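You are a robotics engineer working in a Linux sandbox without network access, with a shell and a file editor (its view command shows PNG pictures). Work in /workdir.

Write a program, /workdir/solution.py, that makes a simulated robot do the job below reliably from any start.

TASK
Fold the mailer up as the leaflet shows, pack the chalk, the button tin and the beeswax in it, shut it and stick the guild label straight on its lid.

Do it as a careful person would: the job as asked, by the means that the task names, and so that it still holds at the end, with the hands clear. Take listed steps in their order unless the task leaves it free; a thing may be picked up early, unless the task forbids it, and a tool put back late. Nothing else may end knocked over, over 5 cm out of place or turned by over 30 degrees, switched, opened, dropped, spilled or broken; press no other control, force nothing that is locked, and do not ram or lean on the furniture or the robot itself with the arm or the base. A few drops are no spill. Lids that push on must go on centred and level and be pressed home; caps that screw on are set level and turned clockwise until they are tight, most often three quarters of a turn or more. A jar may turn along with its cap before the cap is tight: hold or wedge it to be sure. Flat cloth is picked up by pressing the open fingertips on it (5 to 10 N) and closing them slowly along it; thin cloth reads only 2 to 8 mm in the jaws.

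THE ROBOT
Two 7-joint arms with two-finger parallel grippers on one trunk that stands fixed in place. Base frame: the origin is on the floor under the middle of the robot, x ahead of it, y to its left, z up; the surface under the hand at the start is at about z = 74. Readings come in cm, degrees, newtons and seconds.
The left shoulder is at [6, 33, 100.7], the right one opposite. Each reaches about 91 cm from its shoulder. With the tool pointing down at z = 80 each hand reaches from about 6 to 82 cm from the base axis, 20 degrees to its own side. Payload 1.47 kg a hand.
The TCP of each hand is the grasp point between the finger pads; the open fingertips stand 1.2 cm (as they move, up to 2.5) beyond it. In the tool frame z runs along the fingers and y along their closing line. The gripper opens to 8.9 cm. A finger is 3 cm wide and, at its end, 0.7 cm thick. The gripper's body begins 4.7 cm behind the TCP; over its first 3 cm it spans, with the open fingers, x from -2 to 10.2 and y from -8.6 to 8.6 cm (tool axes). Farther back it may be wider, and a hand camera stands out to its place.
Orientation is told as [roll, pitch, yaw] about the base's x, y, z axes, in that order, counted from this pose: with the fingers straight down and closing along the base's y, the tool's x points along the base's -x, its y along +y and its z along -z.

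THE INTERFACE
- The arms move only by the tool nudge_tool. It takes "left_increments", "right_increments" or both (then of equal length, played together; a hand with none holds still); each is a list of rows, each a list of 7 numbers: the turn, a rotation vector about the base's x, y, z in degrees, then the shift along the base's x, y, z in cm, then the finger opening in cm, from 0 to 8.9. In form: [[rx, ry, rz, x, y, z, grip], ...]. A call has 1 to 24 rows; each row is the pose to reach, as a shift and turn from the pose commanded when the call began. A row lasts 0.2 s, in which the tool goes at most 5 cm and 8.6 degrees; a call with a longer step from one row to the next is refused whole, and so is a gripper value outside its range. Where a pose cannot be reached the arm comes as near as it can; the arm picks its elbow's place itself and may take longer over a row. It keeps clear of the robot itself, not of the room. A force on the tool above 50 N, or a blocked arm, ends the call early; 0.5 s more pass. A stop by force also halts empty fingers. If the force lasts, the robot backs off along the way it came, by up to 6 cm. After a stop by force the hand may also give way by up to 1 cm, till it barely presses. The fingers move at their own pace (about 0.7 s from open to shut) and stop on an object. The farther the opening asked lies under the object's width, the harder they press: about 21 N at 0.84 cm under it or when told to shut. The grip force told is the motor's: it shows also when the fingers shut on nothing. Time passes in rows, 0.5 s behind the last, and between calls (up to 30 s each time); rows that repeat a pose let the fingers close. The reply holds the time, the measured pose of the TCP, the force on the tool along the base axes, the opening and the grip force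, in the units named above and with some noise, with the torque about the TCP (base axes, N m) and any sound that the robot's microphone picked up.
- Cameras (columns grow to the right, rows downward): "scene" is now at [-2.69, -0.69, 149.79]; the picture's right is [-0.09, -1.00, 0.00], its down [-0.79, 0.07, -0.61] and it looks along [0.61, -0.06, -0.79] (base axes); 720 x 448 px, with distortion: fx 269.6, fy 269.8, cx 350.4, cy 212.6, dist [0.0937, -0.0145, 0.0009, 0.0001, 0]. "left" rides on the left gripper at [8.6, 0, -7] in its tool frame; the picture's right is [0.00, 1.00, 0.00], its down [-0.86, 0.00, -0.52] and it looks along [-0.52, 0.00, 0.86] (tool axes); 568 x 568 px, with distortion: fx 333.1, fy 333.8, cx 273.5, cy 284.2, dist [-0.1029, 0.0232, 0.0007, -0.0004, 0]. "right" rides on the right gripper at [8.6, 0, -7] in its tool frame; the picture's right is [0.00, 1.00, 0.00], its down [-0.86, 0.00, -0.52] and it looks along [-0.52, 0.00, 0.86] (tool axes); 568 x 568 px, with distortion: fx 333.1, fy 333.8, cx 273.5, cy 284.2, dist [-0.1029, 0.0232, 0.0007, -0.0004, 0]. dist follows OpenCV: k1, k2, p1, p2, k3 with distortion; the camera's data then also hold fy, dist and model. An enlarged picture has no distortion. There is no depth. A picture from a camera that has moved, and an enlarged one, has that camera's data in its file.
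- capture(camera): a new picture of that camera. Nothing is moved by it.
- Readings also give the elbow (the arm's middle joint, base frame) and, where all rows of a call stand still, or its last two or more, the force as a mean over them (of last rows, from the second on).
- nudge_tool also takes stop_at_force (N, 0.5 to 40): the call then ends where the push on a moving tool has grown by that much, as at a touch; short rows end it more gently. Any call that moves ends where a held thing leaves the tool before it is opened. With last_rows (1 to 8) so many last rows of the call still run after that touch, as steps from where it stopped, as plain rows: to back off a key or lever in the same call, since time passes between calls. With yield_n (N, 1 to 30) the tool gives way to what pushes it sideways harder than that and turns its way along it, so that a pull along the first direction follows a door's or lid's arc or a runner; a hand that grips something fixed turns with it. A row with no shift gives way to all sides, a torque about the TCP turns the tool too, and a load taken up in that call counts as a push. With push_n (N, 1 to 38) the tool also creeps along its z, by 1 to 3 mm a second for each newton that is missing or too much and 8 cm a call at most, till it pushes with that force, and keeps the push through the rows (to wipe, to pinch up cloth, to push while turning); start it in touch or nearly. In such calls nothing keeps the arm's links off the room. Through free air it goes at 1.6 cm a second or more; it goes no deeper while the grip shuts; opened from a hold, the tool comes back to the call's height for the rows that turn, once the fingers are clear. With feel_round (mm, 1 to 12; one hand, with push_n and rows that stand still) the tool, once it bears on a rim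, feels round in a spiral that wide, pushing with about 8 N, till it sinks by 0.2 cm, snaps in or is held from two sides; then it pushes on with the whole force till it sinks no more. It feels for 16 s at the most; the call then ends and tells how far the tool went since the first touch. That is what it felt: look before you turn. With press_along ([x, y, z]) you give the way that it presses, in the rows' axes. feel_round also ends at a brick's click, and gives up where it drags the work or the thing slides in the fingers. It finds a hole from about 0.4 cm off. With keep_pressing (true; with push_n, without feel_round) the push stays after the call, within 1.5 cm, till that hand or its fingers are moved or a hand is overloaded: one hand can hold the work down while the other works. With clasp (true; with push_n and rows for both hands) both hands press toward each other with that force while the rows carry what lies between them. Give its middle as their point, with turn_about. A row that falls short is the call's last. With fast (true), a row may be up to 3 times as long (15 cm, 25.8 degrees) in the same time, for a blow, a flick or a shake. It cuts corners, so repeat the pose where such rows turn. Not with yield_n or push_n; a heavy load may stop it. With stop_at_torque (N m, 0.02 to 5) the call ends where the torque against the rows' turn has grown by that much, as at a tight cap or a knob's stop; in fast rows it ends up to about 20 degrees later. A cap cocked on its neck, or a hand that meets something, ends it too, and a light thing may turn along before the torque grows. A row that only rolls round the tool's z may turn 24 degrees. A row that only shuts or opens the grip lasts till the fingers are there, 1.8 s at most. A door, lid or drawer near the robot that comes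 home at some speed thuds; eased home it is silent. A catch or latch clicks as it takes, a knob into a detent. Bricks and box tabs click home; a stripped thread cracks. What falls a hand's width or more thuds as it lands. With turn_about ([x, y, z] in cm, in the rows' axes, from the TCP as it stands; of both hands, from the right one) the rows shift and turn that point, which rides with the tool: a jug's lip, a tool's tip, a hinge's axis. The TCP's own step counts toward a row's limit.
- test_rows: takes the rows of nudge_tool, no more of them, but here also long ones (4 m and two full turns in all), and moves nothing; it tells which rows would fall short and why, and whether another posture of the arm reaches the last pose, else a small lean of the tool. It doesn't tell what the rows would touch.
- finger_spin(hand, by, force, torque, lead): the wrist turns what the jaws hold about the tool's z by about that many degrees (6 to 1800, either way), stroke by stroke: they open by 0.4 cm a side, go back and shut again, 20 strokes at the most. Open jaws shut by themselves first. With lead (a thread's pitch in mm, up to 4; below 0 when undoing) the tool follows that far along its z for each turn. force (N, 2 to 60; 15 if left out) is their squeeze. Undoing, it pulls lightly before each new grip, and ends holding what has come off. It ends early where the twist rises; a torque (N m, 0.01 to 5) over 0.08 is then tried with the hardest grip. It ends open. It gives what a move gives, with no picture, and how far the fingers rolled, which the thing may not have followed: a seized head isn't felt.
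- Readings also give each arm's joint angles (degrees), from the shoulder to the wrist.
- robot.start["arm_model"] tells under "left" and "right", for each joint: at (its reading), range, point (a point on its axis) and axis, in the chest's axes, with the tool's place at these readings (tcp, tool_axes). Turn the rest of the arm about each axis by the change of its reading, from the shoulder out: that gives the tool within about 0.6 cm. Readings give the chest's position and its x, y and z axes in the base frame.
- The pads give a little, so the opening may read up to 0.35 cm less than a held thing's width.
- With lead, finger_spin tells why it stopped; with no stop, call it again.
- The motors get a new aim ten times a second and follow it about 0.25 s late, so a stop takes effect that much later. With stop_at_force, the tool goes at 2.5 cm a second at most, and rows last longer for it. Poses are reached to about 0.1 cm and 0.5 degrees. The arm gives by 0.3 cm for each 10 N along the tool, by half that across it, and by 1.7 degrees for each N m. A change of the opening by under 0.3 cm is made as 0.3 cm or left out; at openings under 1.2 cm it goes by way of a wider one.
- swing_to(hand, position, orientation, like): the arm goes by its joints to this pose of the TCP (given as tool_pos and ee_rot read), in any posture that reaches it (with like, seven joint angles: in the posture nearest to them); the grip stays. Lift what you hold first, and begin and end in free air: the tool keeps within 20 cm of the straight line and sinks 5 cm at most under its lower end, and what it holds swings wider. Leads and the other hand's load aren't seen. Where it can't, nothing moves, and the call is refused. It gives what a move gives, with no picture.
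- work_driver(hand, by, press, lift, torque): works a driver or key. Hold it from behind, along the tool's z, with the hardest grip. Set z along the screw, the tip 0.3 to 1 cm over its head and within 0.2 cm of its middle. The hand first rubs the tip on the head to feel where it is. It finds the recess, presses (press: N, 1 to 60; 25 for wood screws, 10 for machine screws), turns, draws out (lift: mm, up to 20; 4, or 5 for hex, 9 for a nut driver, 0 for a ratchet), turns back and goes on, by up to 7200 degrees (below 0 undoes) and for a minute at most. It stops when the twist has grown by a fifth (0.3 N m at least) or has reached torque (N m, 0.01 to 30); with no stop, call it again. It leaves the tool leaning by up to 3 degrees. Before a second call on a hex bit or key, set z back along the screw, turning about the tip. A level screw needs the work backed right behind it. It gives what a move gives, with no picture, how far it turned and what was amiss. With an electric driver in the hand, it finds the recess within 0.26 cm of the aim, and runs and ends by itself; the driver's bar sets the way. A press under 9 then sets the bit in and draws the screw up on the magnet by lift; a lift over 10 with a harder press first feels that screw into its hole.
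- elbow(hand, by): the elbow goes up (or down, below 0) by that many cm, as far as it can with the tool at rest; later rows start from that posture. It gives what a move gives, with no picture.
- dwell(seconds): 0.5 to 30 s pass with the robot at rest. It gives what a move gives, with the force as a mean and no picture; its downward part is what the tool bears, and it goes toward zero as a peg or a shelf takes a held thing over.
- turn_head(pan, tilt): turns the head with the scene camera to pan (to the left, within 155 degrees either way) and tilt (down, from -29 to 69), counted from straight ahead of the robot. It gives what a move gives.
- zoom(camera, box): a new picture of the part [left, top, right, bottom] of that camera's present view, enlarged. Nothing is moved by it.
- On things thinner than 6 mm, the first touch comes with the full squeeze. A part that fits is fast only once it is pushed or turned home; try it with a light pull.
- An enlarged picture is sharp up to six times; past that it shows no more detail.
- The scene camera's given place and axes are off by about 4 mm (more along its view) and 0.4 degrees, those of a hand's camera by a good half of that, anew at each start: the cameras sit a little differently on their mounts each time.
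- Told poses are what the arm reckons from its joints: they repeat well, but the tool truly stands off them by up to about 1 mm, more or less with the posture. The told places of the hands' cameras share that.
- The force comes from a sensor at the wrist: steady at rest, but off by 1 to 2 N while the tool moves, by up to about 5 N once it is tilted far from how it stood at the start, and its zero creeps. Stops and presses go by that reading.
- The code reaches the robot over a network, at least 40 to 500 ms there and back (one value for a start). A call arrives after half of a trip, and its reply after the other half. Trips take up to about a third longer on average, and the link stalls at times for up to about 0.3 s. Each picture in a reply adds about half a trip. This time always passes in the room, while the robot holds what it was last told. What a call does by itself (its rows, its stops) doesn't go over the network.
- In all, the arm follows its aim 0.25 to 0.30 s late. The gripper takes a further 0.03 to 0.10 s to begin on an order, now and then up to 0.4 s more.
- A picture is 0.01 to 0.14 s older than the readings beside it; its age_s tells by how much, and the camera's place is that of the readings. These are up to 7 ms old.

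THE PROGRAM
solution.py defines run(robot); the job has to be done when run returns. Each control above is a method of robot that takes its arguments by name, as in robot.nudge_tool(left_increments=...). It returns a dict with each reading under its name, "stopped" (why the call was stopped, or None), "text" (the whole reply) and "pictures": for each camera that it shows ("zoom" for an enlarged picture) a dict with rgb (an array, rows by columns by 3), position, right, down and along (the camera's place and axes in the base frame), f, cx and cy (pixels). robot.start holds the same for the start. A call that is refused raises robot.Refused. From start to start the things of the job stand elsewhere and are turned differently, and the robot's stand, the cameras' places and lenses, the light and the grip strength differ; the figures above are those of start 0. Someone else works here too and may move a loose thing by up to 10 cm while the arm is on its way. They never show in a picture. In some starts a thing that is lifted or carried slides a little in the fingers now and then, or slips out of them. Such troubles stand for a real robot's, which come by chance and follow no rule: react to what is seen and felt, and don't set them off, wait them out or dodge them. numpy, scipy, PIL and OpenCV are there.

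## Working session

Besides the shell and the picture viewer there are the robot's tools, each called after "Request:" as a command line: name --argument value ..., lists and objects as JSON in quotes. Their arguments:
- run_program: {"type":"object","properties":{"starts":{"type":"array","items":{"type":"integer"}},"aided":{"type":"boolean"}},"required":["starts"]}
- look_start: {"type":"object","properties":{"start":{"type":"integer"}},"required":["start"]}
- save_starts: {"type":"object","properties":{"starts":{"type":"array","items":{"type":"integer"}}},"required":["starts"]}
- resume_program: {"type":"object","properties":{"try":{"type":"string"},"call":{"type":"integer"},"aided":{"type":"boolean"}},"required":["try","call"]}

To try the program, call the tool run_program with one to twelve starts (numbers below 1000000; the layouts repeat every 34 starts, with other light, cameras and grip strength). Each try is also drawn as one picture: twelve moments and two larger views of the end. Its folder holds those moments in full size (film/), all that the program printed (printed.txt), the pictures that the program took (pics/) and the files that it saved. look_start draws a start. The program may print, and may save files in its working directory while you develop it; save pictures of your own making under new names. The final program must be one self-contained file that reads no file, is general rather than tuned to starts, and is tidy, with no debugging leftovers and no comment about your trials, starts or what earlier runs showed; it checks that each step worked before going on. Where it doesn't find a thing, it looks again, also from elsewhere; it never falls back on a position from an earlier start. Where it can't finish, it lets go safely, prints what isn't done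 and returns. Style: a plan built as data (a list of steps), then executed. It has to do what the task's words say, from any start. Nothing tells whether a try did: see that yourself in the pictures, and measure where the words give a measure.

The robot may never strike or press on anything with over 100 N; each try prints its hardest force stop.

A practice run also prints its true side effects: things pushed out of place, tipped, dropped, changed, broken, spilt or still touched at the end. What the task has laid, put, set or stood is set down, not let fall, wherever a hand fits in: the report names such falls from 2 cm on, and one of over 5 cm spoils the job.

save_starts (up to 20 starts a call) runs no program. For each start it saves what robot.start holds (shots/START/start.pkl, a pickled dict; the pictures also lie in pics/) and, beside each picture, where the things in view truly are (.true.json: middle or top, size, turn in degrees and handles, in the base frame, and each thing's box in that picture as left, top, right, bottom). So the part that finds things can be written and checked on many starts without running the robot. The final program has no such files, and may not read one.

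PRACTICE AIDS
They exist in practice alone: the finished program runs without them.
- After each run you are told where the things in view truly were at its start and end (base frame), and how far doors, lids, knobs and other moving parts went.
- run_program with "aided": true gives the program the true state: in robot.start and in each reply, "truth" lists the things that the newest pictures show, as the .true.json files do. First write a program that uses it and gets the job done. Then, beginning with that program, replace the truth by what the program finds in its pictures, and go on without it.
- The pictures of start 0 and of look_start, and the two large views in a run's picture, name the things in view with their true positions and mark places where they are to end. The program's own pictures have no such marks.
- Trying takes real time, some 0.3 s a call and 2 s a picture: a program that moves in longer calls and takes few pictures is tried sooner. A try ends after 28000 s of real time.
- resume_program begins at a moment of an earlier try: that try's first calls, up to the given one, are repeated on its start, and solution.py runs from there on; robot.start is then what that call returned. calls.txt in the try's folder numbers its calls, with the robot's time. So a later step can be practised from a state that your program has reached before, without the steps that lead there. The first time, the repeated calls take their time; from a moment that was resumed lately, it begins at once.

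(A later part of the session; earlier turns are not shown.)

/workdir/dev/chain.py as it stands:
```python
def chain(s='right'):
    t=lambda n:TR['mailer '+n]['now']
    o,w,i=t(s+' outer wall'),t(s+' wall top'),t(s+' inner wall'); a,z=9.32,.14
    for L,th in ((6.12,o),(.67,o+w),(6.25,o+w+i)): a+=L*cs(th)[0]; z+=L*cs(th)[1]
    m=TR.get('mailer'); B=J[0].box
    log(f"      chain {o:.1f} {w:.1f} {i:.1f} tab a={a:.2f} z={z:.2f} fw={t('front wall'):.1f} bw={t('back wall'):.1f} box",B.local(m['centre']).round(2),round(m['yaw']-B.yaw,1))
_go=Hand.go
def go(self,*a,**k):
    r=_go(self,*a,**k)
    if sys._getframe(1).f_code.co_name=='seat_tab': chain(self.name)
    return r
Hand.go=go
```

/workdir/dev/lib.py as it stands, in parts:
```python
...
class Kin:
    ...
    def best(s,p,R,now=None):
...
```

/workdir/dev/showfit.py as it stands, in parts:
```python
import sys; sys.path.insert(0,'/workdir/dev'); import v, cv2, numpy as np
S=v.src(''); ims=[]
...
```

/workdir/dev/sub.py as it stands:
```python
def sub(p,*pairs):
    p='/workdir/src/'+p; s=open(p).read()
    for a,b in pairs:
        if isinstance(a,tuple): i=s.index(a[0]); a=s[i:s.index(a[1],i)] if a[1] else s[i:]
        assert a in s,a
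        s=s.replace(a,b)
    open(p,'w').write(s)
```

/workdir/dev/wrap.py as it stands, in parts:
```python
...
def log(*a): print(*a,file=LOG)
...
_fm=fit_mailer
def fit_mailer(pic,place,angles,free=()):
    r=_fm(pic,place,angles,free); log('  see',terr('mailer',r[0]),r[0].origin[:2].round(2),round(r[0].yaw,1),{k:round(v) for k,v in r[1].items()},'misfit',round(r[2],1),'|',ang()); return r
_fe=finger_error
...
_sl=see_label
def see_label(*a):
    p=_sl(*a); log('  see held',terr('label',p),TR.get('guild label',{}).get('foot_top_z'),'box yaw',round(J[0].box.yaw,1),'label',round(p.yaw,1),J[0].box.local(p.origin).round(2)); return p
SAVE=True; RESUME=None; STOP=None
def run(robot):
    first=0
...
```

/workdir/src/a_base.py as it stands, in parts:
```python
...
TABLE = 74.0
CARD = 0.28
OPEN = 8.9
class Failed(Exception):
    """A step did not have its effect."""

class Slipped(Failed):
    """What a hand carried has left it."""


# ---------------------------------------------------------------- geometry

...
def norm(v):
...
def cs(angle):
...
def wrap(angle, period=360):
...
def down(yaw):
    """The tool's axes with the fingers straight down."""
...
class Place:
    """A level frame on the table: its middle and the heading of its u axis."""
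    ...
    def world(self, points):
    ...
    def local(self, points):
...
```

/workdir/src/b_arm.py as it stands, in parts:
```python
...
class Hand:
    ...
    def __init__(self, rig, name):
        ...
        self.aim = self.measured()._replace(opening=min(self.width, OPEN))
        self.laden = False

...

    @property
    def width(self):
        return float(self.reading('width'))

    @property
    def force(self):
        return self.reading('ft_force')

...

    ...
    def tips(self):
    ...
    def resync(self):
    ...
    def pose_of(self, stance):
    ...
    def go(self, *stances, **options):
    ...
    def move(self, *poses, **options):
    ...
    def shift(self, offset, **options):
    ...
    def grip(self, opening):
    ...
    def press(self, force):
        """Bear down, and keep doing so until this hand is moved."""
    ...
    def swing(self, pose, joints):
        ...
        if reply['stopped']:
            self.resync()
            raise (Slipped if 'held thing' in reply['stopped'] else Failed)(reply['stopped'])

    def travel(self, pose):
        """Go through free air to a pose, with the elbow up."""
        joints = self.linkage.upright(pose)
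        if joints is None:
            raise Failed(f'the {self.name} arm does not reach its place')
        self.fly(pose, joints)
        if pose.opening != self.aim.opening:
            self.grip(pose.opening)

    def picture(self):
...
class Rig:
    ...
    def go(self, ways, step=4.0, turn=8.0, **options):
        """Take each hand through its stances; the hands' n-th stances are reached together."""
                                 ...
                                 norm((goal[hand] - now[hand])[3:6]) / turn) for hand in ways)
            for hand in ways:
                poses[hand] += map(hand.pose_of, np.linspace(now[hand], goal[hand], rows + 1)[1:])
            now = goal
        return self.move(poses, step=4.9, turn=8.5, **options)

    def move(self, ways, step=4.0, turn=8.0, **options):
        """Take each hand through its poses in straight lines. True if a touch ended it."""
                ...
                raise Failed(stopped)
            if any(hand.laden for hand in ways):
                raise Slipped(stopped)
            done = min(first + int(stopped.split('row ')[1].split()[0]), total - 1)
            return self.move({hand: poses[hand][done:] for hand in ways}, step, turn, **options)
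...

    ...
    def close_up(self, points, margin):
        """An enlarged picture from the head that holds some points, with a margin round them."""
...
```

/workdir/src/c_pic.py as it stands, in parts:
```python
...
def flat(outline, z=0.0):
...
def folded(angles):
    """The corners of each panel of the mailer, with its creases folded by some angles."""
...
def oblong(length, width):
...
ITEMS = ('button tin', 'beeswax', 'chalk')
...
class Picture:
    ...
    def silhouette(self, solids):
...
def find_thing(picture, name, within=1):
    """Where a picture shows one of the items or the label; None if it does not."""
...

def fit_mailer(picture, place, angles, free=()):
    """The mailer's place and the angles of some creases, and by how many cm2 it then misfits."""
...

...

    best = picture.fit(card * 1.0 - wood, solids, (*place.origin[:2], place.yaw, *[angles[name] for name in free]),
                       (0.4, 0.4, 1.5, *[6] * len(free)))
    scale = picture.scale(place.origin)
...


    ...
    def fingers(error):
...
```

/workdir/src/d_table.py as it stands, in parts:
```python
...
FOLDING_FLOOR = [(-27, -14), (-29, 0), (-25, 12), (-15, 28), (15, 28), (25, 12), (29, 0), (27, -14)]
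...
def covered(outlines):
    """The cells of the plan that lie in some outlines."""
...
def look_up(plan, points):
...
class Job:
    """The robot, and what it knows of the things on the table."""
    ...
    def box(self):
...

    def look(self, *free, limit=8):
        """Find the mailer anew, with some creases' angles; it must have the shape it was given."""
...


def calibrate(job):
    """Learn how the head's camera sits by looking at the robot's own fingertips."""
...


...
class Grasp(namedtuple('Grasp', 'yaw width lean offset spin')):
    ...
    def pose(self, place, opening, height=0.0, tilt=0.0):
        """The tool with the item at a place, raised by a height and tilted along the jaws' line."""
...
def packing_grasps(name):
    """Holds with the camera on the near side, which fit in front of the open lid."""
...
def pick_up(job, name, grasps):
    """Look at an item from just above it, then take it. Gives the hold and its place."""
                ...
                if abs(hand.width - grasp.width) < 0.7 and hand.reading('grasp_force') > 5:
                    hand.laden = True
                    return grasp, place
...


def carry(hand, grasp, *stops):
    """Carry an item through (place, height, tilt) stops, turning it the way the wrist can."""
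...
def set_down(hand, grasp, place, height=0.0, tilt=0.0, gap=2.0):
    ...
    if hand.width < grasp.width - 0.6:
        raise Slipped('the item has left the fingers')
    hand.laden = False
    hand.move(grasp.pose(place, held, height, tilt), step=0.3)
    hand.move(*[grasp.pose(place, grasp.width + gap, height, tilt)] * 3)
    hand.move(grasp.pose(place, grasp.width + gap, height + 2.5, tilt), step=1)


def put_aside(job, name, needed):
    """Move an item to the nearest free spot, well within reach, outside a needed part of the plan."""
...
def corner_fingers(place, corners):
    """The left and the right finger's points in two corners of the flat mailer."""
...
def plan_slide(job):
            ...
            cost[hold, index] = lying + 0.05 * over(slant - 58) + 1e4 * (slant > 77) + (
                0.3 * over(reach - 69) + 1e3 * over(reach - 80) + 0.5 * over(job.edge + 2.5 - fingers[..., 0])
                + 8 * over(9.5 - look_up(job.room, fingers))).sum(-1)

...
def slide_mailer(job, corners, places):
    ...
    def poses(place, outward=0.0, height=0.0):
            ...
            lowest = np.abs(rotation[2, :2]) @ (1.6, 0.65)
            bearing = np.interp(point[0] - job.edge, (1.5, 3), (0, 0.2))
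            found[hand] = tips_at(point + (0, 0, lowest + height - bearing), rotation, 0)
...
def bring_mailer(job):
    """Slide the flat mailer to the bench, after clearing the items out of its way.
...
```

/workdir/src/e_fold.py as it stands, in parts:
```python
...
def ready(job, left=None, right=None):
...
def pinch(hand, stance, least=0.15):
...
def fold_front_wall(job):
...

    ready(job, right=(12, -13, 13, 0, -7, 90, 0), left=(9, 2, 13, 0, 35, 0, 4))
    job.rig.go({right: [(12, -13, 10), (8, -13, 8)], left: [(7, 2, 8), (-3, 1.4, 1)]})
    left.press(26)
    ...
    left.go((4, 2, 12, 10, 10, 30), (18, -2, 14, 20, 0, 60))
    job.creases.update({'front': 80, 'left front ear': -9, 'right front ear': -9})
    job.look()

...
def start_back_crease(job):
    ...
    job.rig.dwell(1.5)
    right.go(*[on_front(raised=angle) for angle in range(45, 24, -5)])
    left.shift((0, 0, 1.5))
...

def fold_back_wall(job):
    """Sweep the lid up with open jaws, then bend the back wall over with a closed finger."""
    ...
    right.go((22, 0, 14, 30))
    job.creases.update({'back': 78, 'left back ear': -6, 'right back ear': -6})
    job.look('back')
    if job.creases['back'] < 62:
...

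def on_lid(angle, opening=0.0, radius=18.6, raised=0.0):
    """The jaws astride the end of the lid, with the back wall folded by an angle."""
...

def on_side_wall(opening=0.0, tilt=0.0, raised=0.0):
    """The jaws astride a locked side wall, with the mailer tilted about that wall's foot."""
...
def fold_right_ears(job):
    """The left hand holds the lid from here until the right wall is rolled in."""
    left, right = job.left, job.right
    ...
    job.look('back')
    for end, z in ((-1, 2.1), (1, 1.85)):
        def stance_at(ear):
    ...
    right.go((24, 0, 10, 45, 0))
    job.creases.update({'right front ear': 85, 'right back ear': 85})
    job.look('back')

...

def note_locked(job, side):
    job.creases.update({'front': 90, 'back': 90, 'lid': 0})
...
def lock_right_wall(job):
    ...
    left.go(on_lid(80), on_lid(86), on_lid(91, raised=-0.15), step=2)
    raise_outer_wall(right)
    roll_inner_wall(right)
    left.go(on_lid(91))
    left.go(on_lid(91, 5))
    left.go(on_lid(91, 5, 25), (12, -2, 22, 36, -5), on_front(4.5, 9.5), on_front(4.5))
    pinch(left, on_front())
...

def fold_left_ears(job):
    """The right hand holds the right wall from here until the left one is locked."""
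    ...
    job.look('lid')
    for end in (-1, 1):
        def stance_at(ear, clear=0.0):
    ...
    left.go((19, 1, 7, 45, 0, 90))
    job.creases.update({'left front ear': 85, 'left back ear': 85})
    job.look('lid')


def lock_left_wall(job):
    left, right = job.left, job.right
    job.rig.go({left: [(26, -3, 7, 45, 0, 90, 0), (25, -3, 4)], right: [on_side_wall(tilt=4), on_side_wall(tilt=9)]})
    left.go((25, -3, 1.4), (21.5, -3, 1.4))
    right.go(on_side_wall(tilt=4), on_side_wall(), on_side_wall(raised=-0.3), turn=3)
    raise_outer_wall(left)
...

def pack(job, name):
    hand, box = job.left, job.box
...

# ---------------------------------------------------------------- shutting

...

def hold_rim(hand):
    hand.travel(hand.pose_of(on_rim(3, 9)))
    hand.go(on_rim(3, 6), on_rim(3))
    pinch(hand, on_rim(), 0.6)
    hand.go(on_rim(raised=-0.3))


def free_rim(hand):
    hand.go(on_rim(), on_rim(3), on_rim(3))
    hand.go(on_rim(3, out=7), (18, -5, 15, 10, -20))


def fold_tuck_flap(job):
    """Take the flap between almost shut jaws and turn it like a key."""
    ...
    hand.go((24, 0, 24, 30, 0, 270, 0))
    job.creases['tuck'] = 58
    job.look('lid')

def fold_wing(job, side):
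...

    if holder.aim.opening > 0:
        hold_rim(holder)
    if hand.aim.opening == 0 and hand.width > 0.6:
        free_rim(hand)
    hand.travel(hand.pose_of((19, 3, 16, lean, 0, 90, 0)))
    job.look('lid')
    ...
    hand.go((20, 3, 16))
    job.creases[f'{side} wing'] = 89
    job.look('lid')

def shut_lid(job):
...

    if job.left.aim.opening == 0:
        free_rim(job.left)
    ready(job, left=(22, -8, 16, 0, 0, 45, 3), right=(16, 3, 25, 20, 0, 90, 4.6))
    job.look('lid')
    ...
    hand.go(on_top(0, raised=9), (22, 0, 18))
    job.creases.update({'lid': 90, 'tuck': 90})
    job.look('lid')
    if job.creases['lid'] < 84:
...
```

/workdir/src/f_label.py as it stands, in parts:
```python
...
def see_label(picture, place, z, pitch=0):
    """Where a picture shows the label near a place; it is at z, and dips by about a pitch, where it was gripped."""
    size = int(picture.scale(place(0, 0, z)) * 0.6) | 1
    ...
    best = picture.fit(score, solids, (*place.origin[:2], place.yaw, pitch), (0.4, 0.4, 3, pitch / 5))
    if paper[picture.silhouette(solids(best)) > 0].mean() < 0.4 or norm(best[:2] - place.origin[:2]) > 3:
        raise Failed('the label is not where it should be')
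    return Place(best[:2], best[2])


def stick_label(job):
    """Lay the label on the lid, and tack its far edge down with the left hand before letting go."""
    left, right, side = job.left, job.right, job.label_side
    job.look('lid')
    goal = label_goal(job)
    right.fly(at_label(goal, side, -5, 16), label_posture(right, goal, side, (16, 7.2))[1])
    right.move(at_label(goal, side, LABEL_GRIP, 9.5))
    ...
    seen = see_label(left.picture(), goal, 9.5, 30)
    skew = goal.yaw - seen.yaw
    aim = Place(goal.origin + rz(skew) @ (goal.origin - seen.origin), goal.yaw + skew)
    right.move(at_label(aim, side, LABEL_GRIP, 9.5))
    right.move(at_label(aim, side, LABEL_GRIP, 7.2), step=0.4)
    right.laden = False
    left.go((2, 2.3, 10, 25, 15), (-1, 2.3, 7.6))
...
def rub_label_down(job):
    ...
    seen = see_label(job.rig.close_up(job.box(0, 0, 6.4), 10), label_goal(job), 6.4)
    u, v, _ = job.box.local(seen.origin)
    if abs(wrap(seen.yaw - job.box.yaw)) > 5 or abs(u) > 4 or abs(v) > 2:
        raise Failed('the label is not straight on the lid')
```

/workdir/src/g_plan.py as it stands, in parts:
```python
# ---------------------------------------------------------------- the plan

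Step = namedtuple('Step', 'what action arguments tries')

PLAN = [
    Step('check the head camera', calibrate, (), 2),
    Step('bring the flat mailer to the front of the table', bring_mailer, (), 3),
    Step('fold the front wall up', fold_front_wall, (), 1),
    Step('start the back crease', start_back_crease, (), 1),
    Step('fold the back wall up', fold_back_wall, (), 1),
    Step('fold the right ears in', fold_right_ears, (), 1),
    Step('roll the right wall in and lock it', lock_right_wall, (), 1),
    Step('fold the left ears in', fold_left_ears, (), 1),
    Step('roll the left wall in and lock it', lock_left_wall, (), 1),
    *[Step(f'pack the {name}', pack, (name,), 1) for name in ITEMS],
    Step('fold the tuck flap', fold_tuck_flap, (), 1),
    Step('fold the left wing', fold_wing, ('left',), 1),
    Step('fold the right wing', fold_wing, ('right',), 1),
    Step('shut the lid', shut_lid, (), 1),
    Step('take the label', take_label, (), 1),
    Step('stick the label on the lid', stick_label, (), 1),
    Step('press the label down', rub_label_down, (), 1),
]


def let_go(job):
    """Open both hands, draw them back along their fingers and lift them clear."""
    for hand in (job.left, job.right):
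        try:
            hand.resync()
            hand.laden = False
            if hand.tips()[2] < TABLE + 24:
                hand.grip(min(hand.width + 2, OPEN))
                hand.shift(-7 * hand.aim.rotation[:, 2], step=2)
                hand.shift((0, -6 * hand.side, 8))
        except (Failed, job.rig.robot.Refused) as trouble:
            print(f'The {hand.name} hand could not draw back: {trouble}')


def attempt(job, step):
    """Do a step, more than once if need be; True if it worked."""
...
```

```bash
cd /workdir && cp -r src /tmp/src_074 && cat > /tmp/ed.py <<'EOF'
import sys; sys.path.insert(0,'/workdir/dev')
from sub import sub
sub('b_arm.py',
("""    @property
    def force(self):""","""    @property
    def pinching(self):
        return self.aim.opening == 0 and self.width > 0.15

    @property
    def force(self):"""))
sub('c_pic.py',
("def fit_mailer(picture, place, angles, free=()):","def fit_mailer(picture, place, angles, free=(), stride=1):"),
("""                       (0.4, 0.4, 1.5, *[6] * len(free)))""","""                       (0.4 * stride, 0.4 * stride, 1.5 * stride, *[6] * len(free)))"""))
sub('d_table.py',
("0.5 * over(job.edge + 2.5 - fingers[..., 0])","10 * over(job.edge + 2.5 - fingers[..., 0])"),
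("""            bearing = np.interp(point[0] - job.edge, (1.5, 3), (0, 0.2))""",
 """            bearing = np.interp(point[0] - job.edge, (0, 1.5, 3), (-0.25, 0, 0.2))"""),
(("    def look(self","def calibrate"),'''    def look(self, *free, changes=(), limit=8):
        """Find the mailer anew, with some creases' angles; it must have the shape it was given."""
        creases = {**self.creases, **dict(changes)}
        place = self.box
        for margin, stride in ((4, 1), (14, 8), (4, 1)):
            picture = self.rig.close_up(place.world(np.vstack(folded(creases))), margin)
            place, angles, misfit = fit_mailer(picture, place, creases, free if stride == 1 else (), stride)
            if stride == 1 and misfit < limit:
                self.rig.box, self.creases = place, {**creases, **angles}
                return
        raise Failed('the mailer has not taken the shape it should have')


'''),
("""    hand.laden = False
    hand.move(grasp.pose(place, held, height, tilt), step=0.3)
    hand.move(*[grasp.pose(place, grasp.width + gap, height, tilt)] * 3)
    hand.move(grasp.pose(place, grasp.width + gap, height + 2.5, tilt), step=1)
""","""    hand.laden = False
    hand.move(grasp.pose(place, held, height, tilt), step=0.3)
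    hand.move(*[grasp.pose(place, grasp.width + gap, height, tilt)] * 3)
    hand.move(grasp.pose(place, grasp.width + gap, height + 2.5, tilt), step=1)
"""))
sub('e_fold.py',
("""    job.creases.update({'front': 80, 'left front ear': -9, 'right front ear': -9})
    job.look()""","""    job.look(changes={'front': 80, 'left front ear': -9, 'right front ear': -9})"""),
(("    right.go(*[on_front(raised=angle) for angle in range(45, 24","def fold_back_wall"),'''    landed = right.go(*[on_front(raised=angle) for angle in range(45, 24, -5)], stop_at_force=10)
    left.shift((0, 0, 1.5))
    left.go((19, 8.2, 12))
    if not landed:
        right.go(*[on_front(raised=angle) for angle in range(20, -1, -5)], stop_at_force=10)
    right.grip(4.5)
    right.go(on_front(4.5, 10), (16, -3, 13))
    ready(job, right=(14.8, -1.5, 13, 45, 0, 90, 4))
    right.go((14.8, -1.5, 1.8))
    right.press(22)
    job.look('back', changes={'back': 17})
    if job.creases['back'] < 12:
        raise Failed('the lid has not risen from the table')


'''),
("""    job.creases.update({'back': 78, 'left back ear': -6, 'right back ear': -6})
    job.look('back')""","""    job.look('back', changes={'back': 78, 'left back ear': -6, 'right back ear': -6})"""),
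(("def on_lid(","def on_side_wall"),'''def on_lid(angle, opening=0.0, out=0.0, raised=0.0):
    """The jaws astride the lid and its tuck flap, with the back wall folded by an angle."""
    (c, s), radius = cs(angle), 15.2 + out
    return 5.8 + out * 0.6, 5.15 + radius * c, 0.14 + radius * s + raised, 40, 90 - angle, 90, opening


def hold_lid(job):
    """Unless it does so already, the left hand steadies the mailer by its lid."""
    left, angle = job.left, job.creases['back']
    if not left.pinching:
        ready(job, left=on_lid(angle, 7, 12), right=(22, 0, 14, 30, 0, 90, 0))
        left.go(on_lid(angle, 7, 8), on_lid(angle, 7), step=3)
        pinch(left, on_lid(angle))
        left.go(on_lid(77, raised=-0.1))
        job.look('back', changes={'back': 77}, limit=30)


'''),
(("""    \"\"\"The left hand holds the lid from here""","    for end, z in"),'''    right = job.right
    hold_lid(job)
'''),
("""    job.creases.update({'right front ear': 85, 'right back ear': 85})
    job.look('back')""","""    job.look('back', changes={'right front ear': 85, 'right back ear': 85})"""),
(("def note_locked","    raise_outer_wall(right)"),'''def check_locked(job, side):
    parts = [f'{side} {part}' for part in ('front ear', 'back ear', 'outer', 'top', 'inner')]
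    job.look('lid', changes={'lid': 0, **dict.fromkeys(('front', 'back', *parts), 90)})


def lock_right_wall(job):
    """The left hand lifts the mailer by its lid, so that a right finger gets under the side flap."""
    left, right = job.left, job.right
    hold_lid(job)
    job.rig.go({left: [on_lid(80), on_lid(76, raised=6.5)], right: [(26, -3, 5, 45, 0, 90, 0), (25, -3, 1.4)]})
    right.go((21.5, -3, 1.4))
    if left.go(on_lid(80, raised=0.2), stop_at_force=9) or not left.pinching:
        right.go((27, -3, 1.4))
        raise Slipped('the lid has slid in the jaws')
    left.go(on_lid(86), on_lid(90, raised=-0.15), step=2)
'''),
("""    left.go(on_lid(91))
    left.go(on_lid(91, 5))
    left.go(on_lid(91, 5, 25), (12""","""    left.go(on_lid(90))
    left.go(on_lid(90, 5))
    left.go(on_lid(90, 5, 9), (12"""),
("note_locked","check_locked"),
(("def fold_left_ears","    for end in (-1, 1):"),'''def hold_right_wall(job):
    """Unless it does so already, the right hand steadies the mailer by its locked wall."""
    right = job.right
    if not right.pinching:
        ready(job, left=(22, 0, 14, 30, 0, 90, 0), right=(11, -2, 13, 0, -20, 0, 3.5))
        right.go((9, -2, 12), on_side_wall(3.5))
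        pinch(right, on_side_wall(), 0.6)
        right.go(on_side_wall(raised=-0.4))
        job.look('lid', limit=30)


def fold_left_ears(job):
    left = job.left
    hold_right_wall(job)
'''),
("""    job.creases.update({'left front ear': 85, 'left back ear': 85})
    job.look('lid')""","""    job.look('lid', changes={'left front ear': 85, 'left back ear': 85})"""),
("""def lock_left_wall(job):
    left, right = job.left, job.right
""","""def lock_left_wall(job):
    \"\"\"The right hand tilts the mailer, so that a left finger gets under the side flap.\"\"\"
    left, right = job.left, job.right
    hold_right_wall(job)
"""),
(("def pack(job","# ---------------------------------------------------------------- shutting"),'''def lies_inside(job, name):
    picture = job.rig.close_up(job.box(0, 0, 2), 12)
    place = find_thing(picture, name, covered([job.box.world(flat(oblong(16, 9)))]))
    return place is not None and np.all(np.abs(job.box.local(place.origin)[:2]) < (7.5, 4))


def put_in(job, name):
    """Carry an item low to the mailer's left side, lift it over the wall and set it down."""
    hand = job.left
    u, v, tilt = PACKING[name]

    def over(u, v, turn=0):
        return Place(job.box(u, v), job.box.yaw + turn)

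    taken = pick_up(job, name, packing_grasps(name))
    if taken is None:
        put_aside(job, name, covered([job.box.world(flat(FOLDING_FLOOR))]))
        taken = pick_up(job, name, packing_grasps(name))
    if taken is None:
        raise Failed(f'there is no hold on the {name} that fits into the mailer')
    grasp, place = taken
    height = CARD + grasp.width / 2 * abs(cs(tilt)[1])
    carry(hand, grasp, (place, 2.6, 0), (over(-25, -1, 15), 2.6, 0), (over(-22, -1, 15), 9, 0),
          (over(-12, -1), height + 10, tilt), (over(u, -0.5), height + 9, tilt), (over(u, v), height + 6, tilt))
    set_down(hand, grasp, over(u, v), height, tilt, gap=0.7)
    wide = hand.aim.opening
    hand.move(grasp.pose(over(u, v), wide, height + 6, tilt), grasp.pose(over(u, -1), wide, height + 10, tilt),
              grasp.pose(over(-25, -1, 15), wide, 13))


def pack(job, name):
    if not lies_inside(job, name):
        put_in(job, name)
        if not lies_inside(job, name):
            raise Failed(f'the {name} is not in the mailer')
    del job.loose[name]


'''),
("""def hold_rim(hand):
    hand.travel(hand.pose_of(on_rim(3, 9)))
    hand.go(on_rim(3, 6), on_rim(3))
    pinch(hand, on_rim(), 0.6)
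    hand.go(on_rim(raised=-0.3))


def free_rim(hand):
    hand.go(on_rim(), on_rim(3), on_rim(3))
    hand.go(on_rim(3, out=7), (18, -5, 15, 10, -20))
""","""def hold_rim(hand):
    if not hand.pinching:
        hand.travel(hand.pose_of(on_rim(3, 9)))
        hand.go(on_rim(3, 6), on_rim(3))
        pinch(hand, on_rim(), 0.6)
        hand.go(on_rim(raised=-0.3))


def free_rim(hand):
    if hand.pinching:
        hand.go(on_rim(), on_rim(3), on_rim(3))
        hand.go(on_rim(3, out=7), (18, -5, 15, 10, -20))
"""),
("""    job.creases['tuck'] = 58
    job.look('lid')""","""    job.look('lid', changes={'tuck': 58})"""),
("""    if holder.aim.opening > 0:
        hold_rim(holder)
    if hand.aim.opening == 0 and hand.width > 0.6:
        free_rim(hand)
""","""    hold_rim(holder)
    free_rim(hand)
"""),
("""    job.creases[f'{side} wing'] = 89
    job.look('lid')""","""    job.look('lid', changes={f'{side} wing': 89})"""),
("""    if job.left.aim.opening == 0:
        free_rim(job.left)
""","""    free_rim(job.left)
"""),
("""    job.creases.update({'lid': 90, 'tuck': 90})
    job.look('lid')""","""    job.look('lid', changes={'lid': 90, 'tuck': 90})"""))
EOF
python3 /tmp/ed.py && grep -n "creases" src/e_fold.py
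```

```text
84:    if job.creases['back'] < 12:
117:    if job.creases['back'] < 62:
129:    left, angle = job.left, job.creases['back']
452:    if job.creases['lid'] < 84:
```

```bash
cd /workdir && cat > /tmp/ed.py <<'EOF'
import sys,re; sys.path.insert(0,'/workdir/dev')
from sub import sub
sub('d_table.py',
(("    def look(self","def calibrate"),'''    def look(self, changes=(), limit=8):
        """Find the mailer anew, and how its lid stands; it must show some changes of its creases."""
        place, creases = self.box, {**self.creases, **dict(changes)}
        free = [name for name in ('lid', 'back') if name in creases][:1]
        for margin, stride in ((4, 1), (14, 8), (4, 1)):
            picture = self.rig.close_up(place.world(np.vstack(folded(creases))), margin)
            place, angles, misfit = fit_mailer(picture, place, creases, free, stride)
            if stride == 1 and misfit < limit:
                self.rig.box, self.creases = place, {**creases, **angles}
                return
        raise Failed('the mailer has not taken the shape it should have')


'''),
("hand.laden = True","hand.load = name"),("hand.laden = False","hand.load = None"))
p='/workdir/src/e_fold.py'; s=open(p).read()
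s=re.sub(r"job\.look\('(lid|back)', changes=",'job.look(',s); s=re.sub(r"job\.look\('(lid|back)'(, )?",'job.look(',s); s=s.replace('job.look(changes=','job.look(')
open(p,'w').write(s)
sub('b_arm.py',
("self.laden = False","self.load = None"),
("""            self.resync()
            raise (Slipped if 'held thing' in reply['stopped'] else Failed)(reply['stopped'])
""","""            self.resync()
            self.check_load(reply['stopped'])
            raise Failed(reply['stopped'])

    def check_load(self, stopped):
        if self.load and 'held thing' in stopped:
            self.lose_load()

    def lose_load(self):
        load, self.load = self.load, None
        raise Failed(f'the {load} has left the fingers')
"""),
("""            if any(hand.laden for hand in ways):
                raise Slipped(stopped)
""","""            for hand in ways:
                hand.check_load(stopped)
"""))
sub('a_base.py',('''class Slipped(Failed):
    """What a hand carried has left it."""


''',''))
sub('d_table.py',("raise Slipped('the item has left the fingers')","hand.lose_load()"))
sub('e_fold.py',("raise Slipped(","raise Failed("))
sub('f_label.py',
("hand.laden = True","hand.load = 'label'"),("right.laden = False","right.load = None"),
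("job.look('lid')","job.look()"),
('''    """Where a picture shows the label near a place; it is at z, and dips by about a pitch, where it was gripped."""''',
'''    """Where a picture shows the label near a place, or None; it is at z, and dips by a pitch, at its grip."""'''),
("""    if paper[picture.silhouette(solids(best)) > 0].mean() < 0.4 or norm(best[:2] - place.origin[:2]) > 3:
        raise Failed('the label is not where it should be')
    return Place(best[:2], best[2])
""","""    shown = paper[picture.silhouette(solids(best)) > 0].mean()
    return Place(best[:2], best[2]) if shown > 0.4 and norm(best[:2] - place.origin[:2]) < 4 else None
"""),
("""    left, right, side = job.left, job.right, job.label_side
    job.look()
    goal = label_goal(job)
""","""    left, right = job.left, job.right
    if not right.load:
        take_label(job)
    job.look()
    goal, side = label_goal(job), job.label_side
"""),
("""    skew = goal.yaw - seen.yaw
""","""    seen = seen or see_label(job.rig.close_up(goal(0, 0, 9), 10), goal, 9.5, 30)
    if seen is None:
        right.lose_load()
    skew = goal.yaw - seen.yaw
"""),
("""    u, v, _ = job.box.local(seen.origin)
    if abs(wrap(seen.yaw - job.box.yaw)) > 5 or abs(u) > 4 or abs(v) > 2:
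""","""    if (seen is None or abs(wrap(seen.yaw - job.box.yaw)) > 5
            or np.any(np.abs(job.box.local(seen.origin)[:2]) > (4, 2))):
"""))
open('/workdir/src/g_plan.py','w').write('''# ---------------------------------------------------------------- the plan

Step = namedtuple('Step', 'what action arguments tries')

PLAN = [
    Step('check the head camera', calibrate, (), 2),
    Step('bring the flat mailer to the front of the table', bring_mailer, (), 4),
    Step('fold the front wall up', fold_front_wall, (), 2),
    Step('start the back crease', start_back_crease, (), 4),
    Step('fold the back wall up', fold_back_wall, (), 1),
    Step('fold the right ears in', fold_right_ears, (), 2),
    Step('roll the right wall in and lock it', lock_right_wall, (), 4),
    Step('fold the left ears in', fold_left_ears, (), 2),
    Step('roll the left wall in and lock it', lock_left_wall, (), 3),
    *[Step(f'pack the {name}', pack, (name,), 4) for name in ITEMS],
    Step('fold the tuck flap', fold_tuck_flap, (), 2),
    Step('fold the left wing', fold_wing, ('left',), 2),
    Step('fold the right wing', fold_wing, ('right',), 2),
    Step('shut the lid', shut_lid, (), 1),
    Step('take the label', take_label, (), 3),
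    Step('stick the label on the lid', stick_label, (), 3),
    Step('press the label down', rub_label_down, (), 2),
]


def let_go(job, hand):
    """Set down what a hand carries, open it, and draw it back, up and out to its own side."""
    try:
        hand.resync()
        if hand.load:
            hand.load = None
            hand.shift((0, 0, TABLE + 0.5 - hand.tips()[2]), step=1, stop_at_force=5)
        if hand.tips()[2] < TABLE + 26:
            hand.grip(min(hand.width + 2, OPEN))
            hand.shift(-7 * hand.aim.rotation[:, 2], step=2)
            hand.shift((0, 0, max(0, TABLE + 14 - hand.tips()[2])))
            hand.shift((0, -hand.side * max(0, 24 + hand.side * hand.tips()[1]), 0))
    except (Failed, job.rig.robot.Refused) as trouble:
        print(f'The {hand.name} hand could not draw back: {trouble}')


def attempt(job, step):
    """Do a step; after a mishap get clear, find the mailer again and start over. True if it worked."""
    for turn in range(step.tries):
        try:
            if turn and job.creases:
                job.look(limit=70)
            step.action(job, *step.arguments)
            return True
        except (Failed, job.rig.robot.Refused) as trouble:
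            print(f'Trouble on trying to {step.what}: {trouble}')
            for hand in (job.left, job.right):
                if hand.load != 'label' or turn == step.tries - 1:
                    let_go(job, hand)
    return False


def run(robot):
    job = Job(robot)
    for index, step in enumerate(PLAN):
        if not attempt(job, step):
            print('Not done:', '; '.join(rest.what for rest in PLAN[index:]))
            return
    print('The mailer is folded, packed, shut and labelled.')
''')
EOF
python3 /tmp/ed.py && grep -n "laden\|Slipped\|look(" src/*.py | cut -c1-140
sed -i 's/def fit_mailer(pic,place,angles,free=()):/def fit_mailer(pic,place,angles,free=(),stride=1):/; s/r=_fm(pic,place,angles,free);/r=_fm(pic,place,angles,free,stride);/' dev/wrap.py
python3 - <<'EOF'
p='/workdir/dev/wrap.py'; s=open(p).read()
s=s.replace("p=_sl(*a); log('  see held'","p=_sl(*a)\n    if p is None: log('  see held None'); return p\n    log('  see held'")
s=s.replace("SAVE=True;","_lg=let_go\ndef let_go(job,hand):\n    log('  !! TROUBLE',str(sys.exc_info()[1])[:100]); _lg(job,hand)\nSAVE=True;")
open(p,'w').write(s)
p='/workdir/dev/dry'; s=open(p).read()
s=s.replace("def look(*free,limit=0): pass","def look(changes=(),limit=0): job.creases.update(changes)")
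s=s.replace("    class PP:","    S['lies_inside']=lambda job,n,seen=set(): (n in seen) or seen.add(n)\n    class PP:")
s=s.replace("for p in (places[0],places[len(places)//2],places[-1])));","for p in (places[0],places[len(places)//2],places[-1]))+f' edge{min(corner_fingers(p,d)[:,0].min() for p in places)-job.edge:.1f} room{min(look_up(job.room,p.world(np.vstack(folded({})))).min() for p in places):.1f}');")
open(p,'w').write(s)
EOF
dev/dryall 1 2 "[1,5,9,12,18,23,24,27]"; cat /tmp/dry.txt; dev/dry 2 2 9
```

```text
src/d_table.py:97:    def look(self, changes=(), limit=8):
src/d_table.py:369:    job.look(limit=20)
src/d_table.py:401:            job.look()
src/d_table.py:405:                return job.look()
src/e_fold.py:51:    job.look({'front': 80, 'left front ear': -9, 'right front ear': -9})
src/e_fold.py:83:    job.look({'back': 17})
src/e_fold.py:116:    job.look({'back': 78, 'left back ear': -6, 'right back ear': -6})
src/e_fold.py:135:        job.look({'back': 77}, limit=30)
src/e_fold.py:177:    job.look({'right front ear': 85, 'right back ear': 85})
src/e_fold.py:232:    job.look({'lid': 0, **dict.fromkeys(('front', 'back', *parts), 90)})
src/e_fold.py:266:        job.look(limit=30)
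src/e_fold.py:283:    job.look({'left front ear': 85, 'left back ear': 85})
src/e_fold.py:377:    job.look()
src/e_fold.py:387:    job.look({'tuck': 58})
src/e_fold.py:406:    job.look()
src/e_fold.py:416:    job.look({f'{side} wing': 89})
src/e_fold.py:443:    job.look()
src/e_fold.py:451:    job.look({'lid': 90, 'tuck': 90})
src/f_label.py:106:    job.look()
src/f_label.py:137:    job.look()
src/g_plan.py:47:                job.look(limit=70)

1 bench [49  2] t 107 calls 63 P:beeswax [82 11] > [76 30] P:chalk [75 16] > [67 30] P:tin [57 23] > [58 34] | S(-1, 1) 56,-10,-126 > 52,-4,-108 > 52,2,-90 edge2.9 room0.4
   go:364 rfeeder(0.3, 'link')
9 bench [49  2] t 96 calls 50 P:tin [70 26] > [70 42] | S(-1, 1) 58,2,43 > 60,6,18 > 62,0,0 edge2.1 room4.9 | S(1, -1) 62,0,0 > 52,2,-48 > 52,2,-90 edge2.1 room4.9
18 bench [49  2] t 137 calls 74 P:tin [77 24] > [72 31] P:beeswax [66 22] > [66 37] P:chalk [59 31] > [56 39] | S(-1, 1) 71,-10,99 > 56,2,48 > 62,0,0 edge2.1 room2.3 | S(1, -1) 62,0,0 > 52,2,-48 > 52,2,-90 edge2.1 room4.9
24 bench [49  2] t 96 calls 50 P:beeswax [57 22] > [55 35] | S(1, -1) 68,-5,132 > 60,-4,156 > 62,0,-180 edge2.1 room2.9 | S(-1, 1) 62,0,-180 > 52,2,-132 > 52,2,-90 edge2.1 room4.9
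5 bench [49  2] t 114 calls 62 P:chalk [64 30] > [64 32] P:beeswax [51 29] > [54 36] | S(1, -1) 60,-5,125 > 58,0,156 > 62,0,-180 edge2.1 room3.1 | S(-1, 1) 62,0,-180 > 52,2,-132 > 52,2,-90 edge2.1 room4.9
12 bench [49  4] t 105 calls 62 P:chalk [78 15] > [74 32] P:tin [74 23] > [66 33] P:beeswax [56 33] > [56 36] | S(-1, 1) 57,-1,-97 > 52,2,-96 > 52,4,-90 edge2.9 room4.8
23 bench [49  2] t 66 calls 38 P:beeswax [74 23] > [68 38] | S(-1, 1) 57,7,-105 > 54,2,-96 > 52,2,-90 edge2.9 room4.3
27 bench [49  2] t 105 calls 62 P:beeswax [72 18] > [70 30] P:tin [55 16] > [62 33] P:chalk [53 30] > [53 36] | S(-1, 1) 61,-8,-110 > 54,-2,-102 > 52,2,-90 edge2.9 room1.0
2 bench [46.  2.] t 304 calls 177
   fold_front_wall:43 hh(1.2, 'pad', 'pad')
   fold_front_wall:47 hh(1.5, 'link', 'cam')
   bend_ear:158 rJOINT(7, 4)
```

```bash
cd /workdir && cat > /tmp/ed.py <<'EOF'
import sys,re; sys.path.insert(0,'/workdir/dev')
from sub import sub
sub('e_fold.py',
("""    ready(job, right=(12, -13, 13, 0, -7, 90, 0), left=(9, 2, 13, 0, 35, 0, 4))
""","""    job.look(limit=70)
    if norm(job.box.origin - job.bench.origin) > 1.5:
        bring_mailer(job)
    ready(job, right=(12, -13, 13, 0, -7, 90, 0), left=(9, 2, 13, 0, 35, 0, 4))
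"""))
EOF
python3 /tmp/ed.py; dev/dry 2 9 19; dev/mk dev/chain.py
```

```text
2 bench [46.  2.] t 334 calls 192
  park beeswax [65. 22.] > [65. 30.]
  park chalk [75. 26.] > [72. 30.]
   stick_label:121 hh(1.6, 'back', 'pad')
   stick_label:122 hh(1.5, 'back', 'pad')
   stick_label:123 hh(1.6, 'back', 'pad')
built
```

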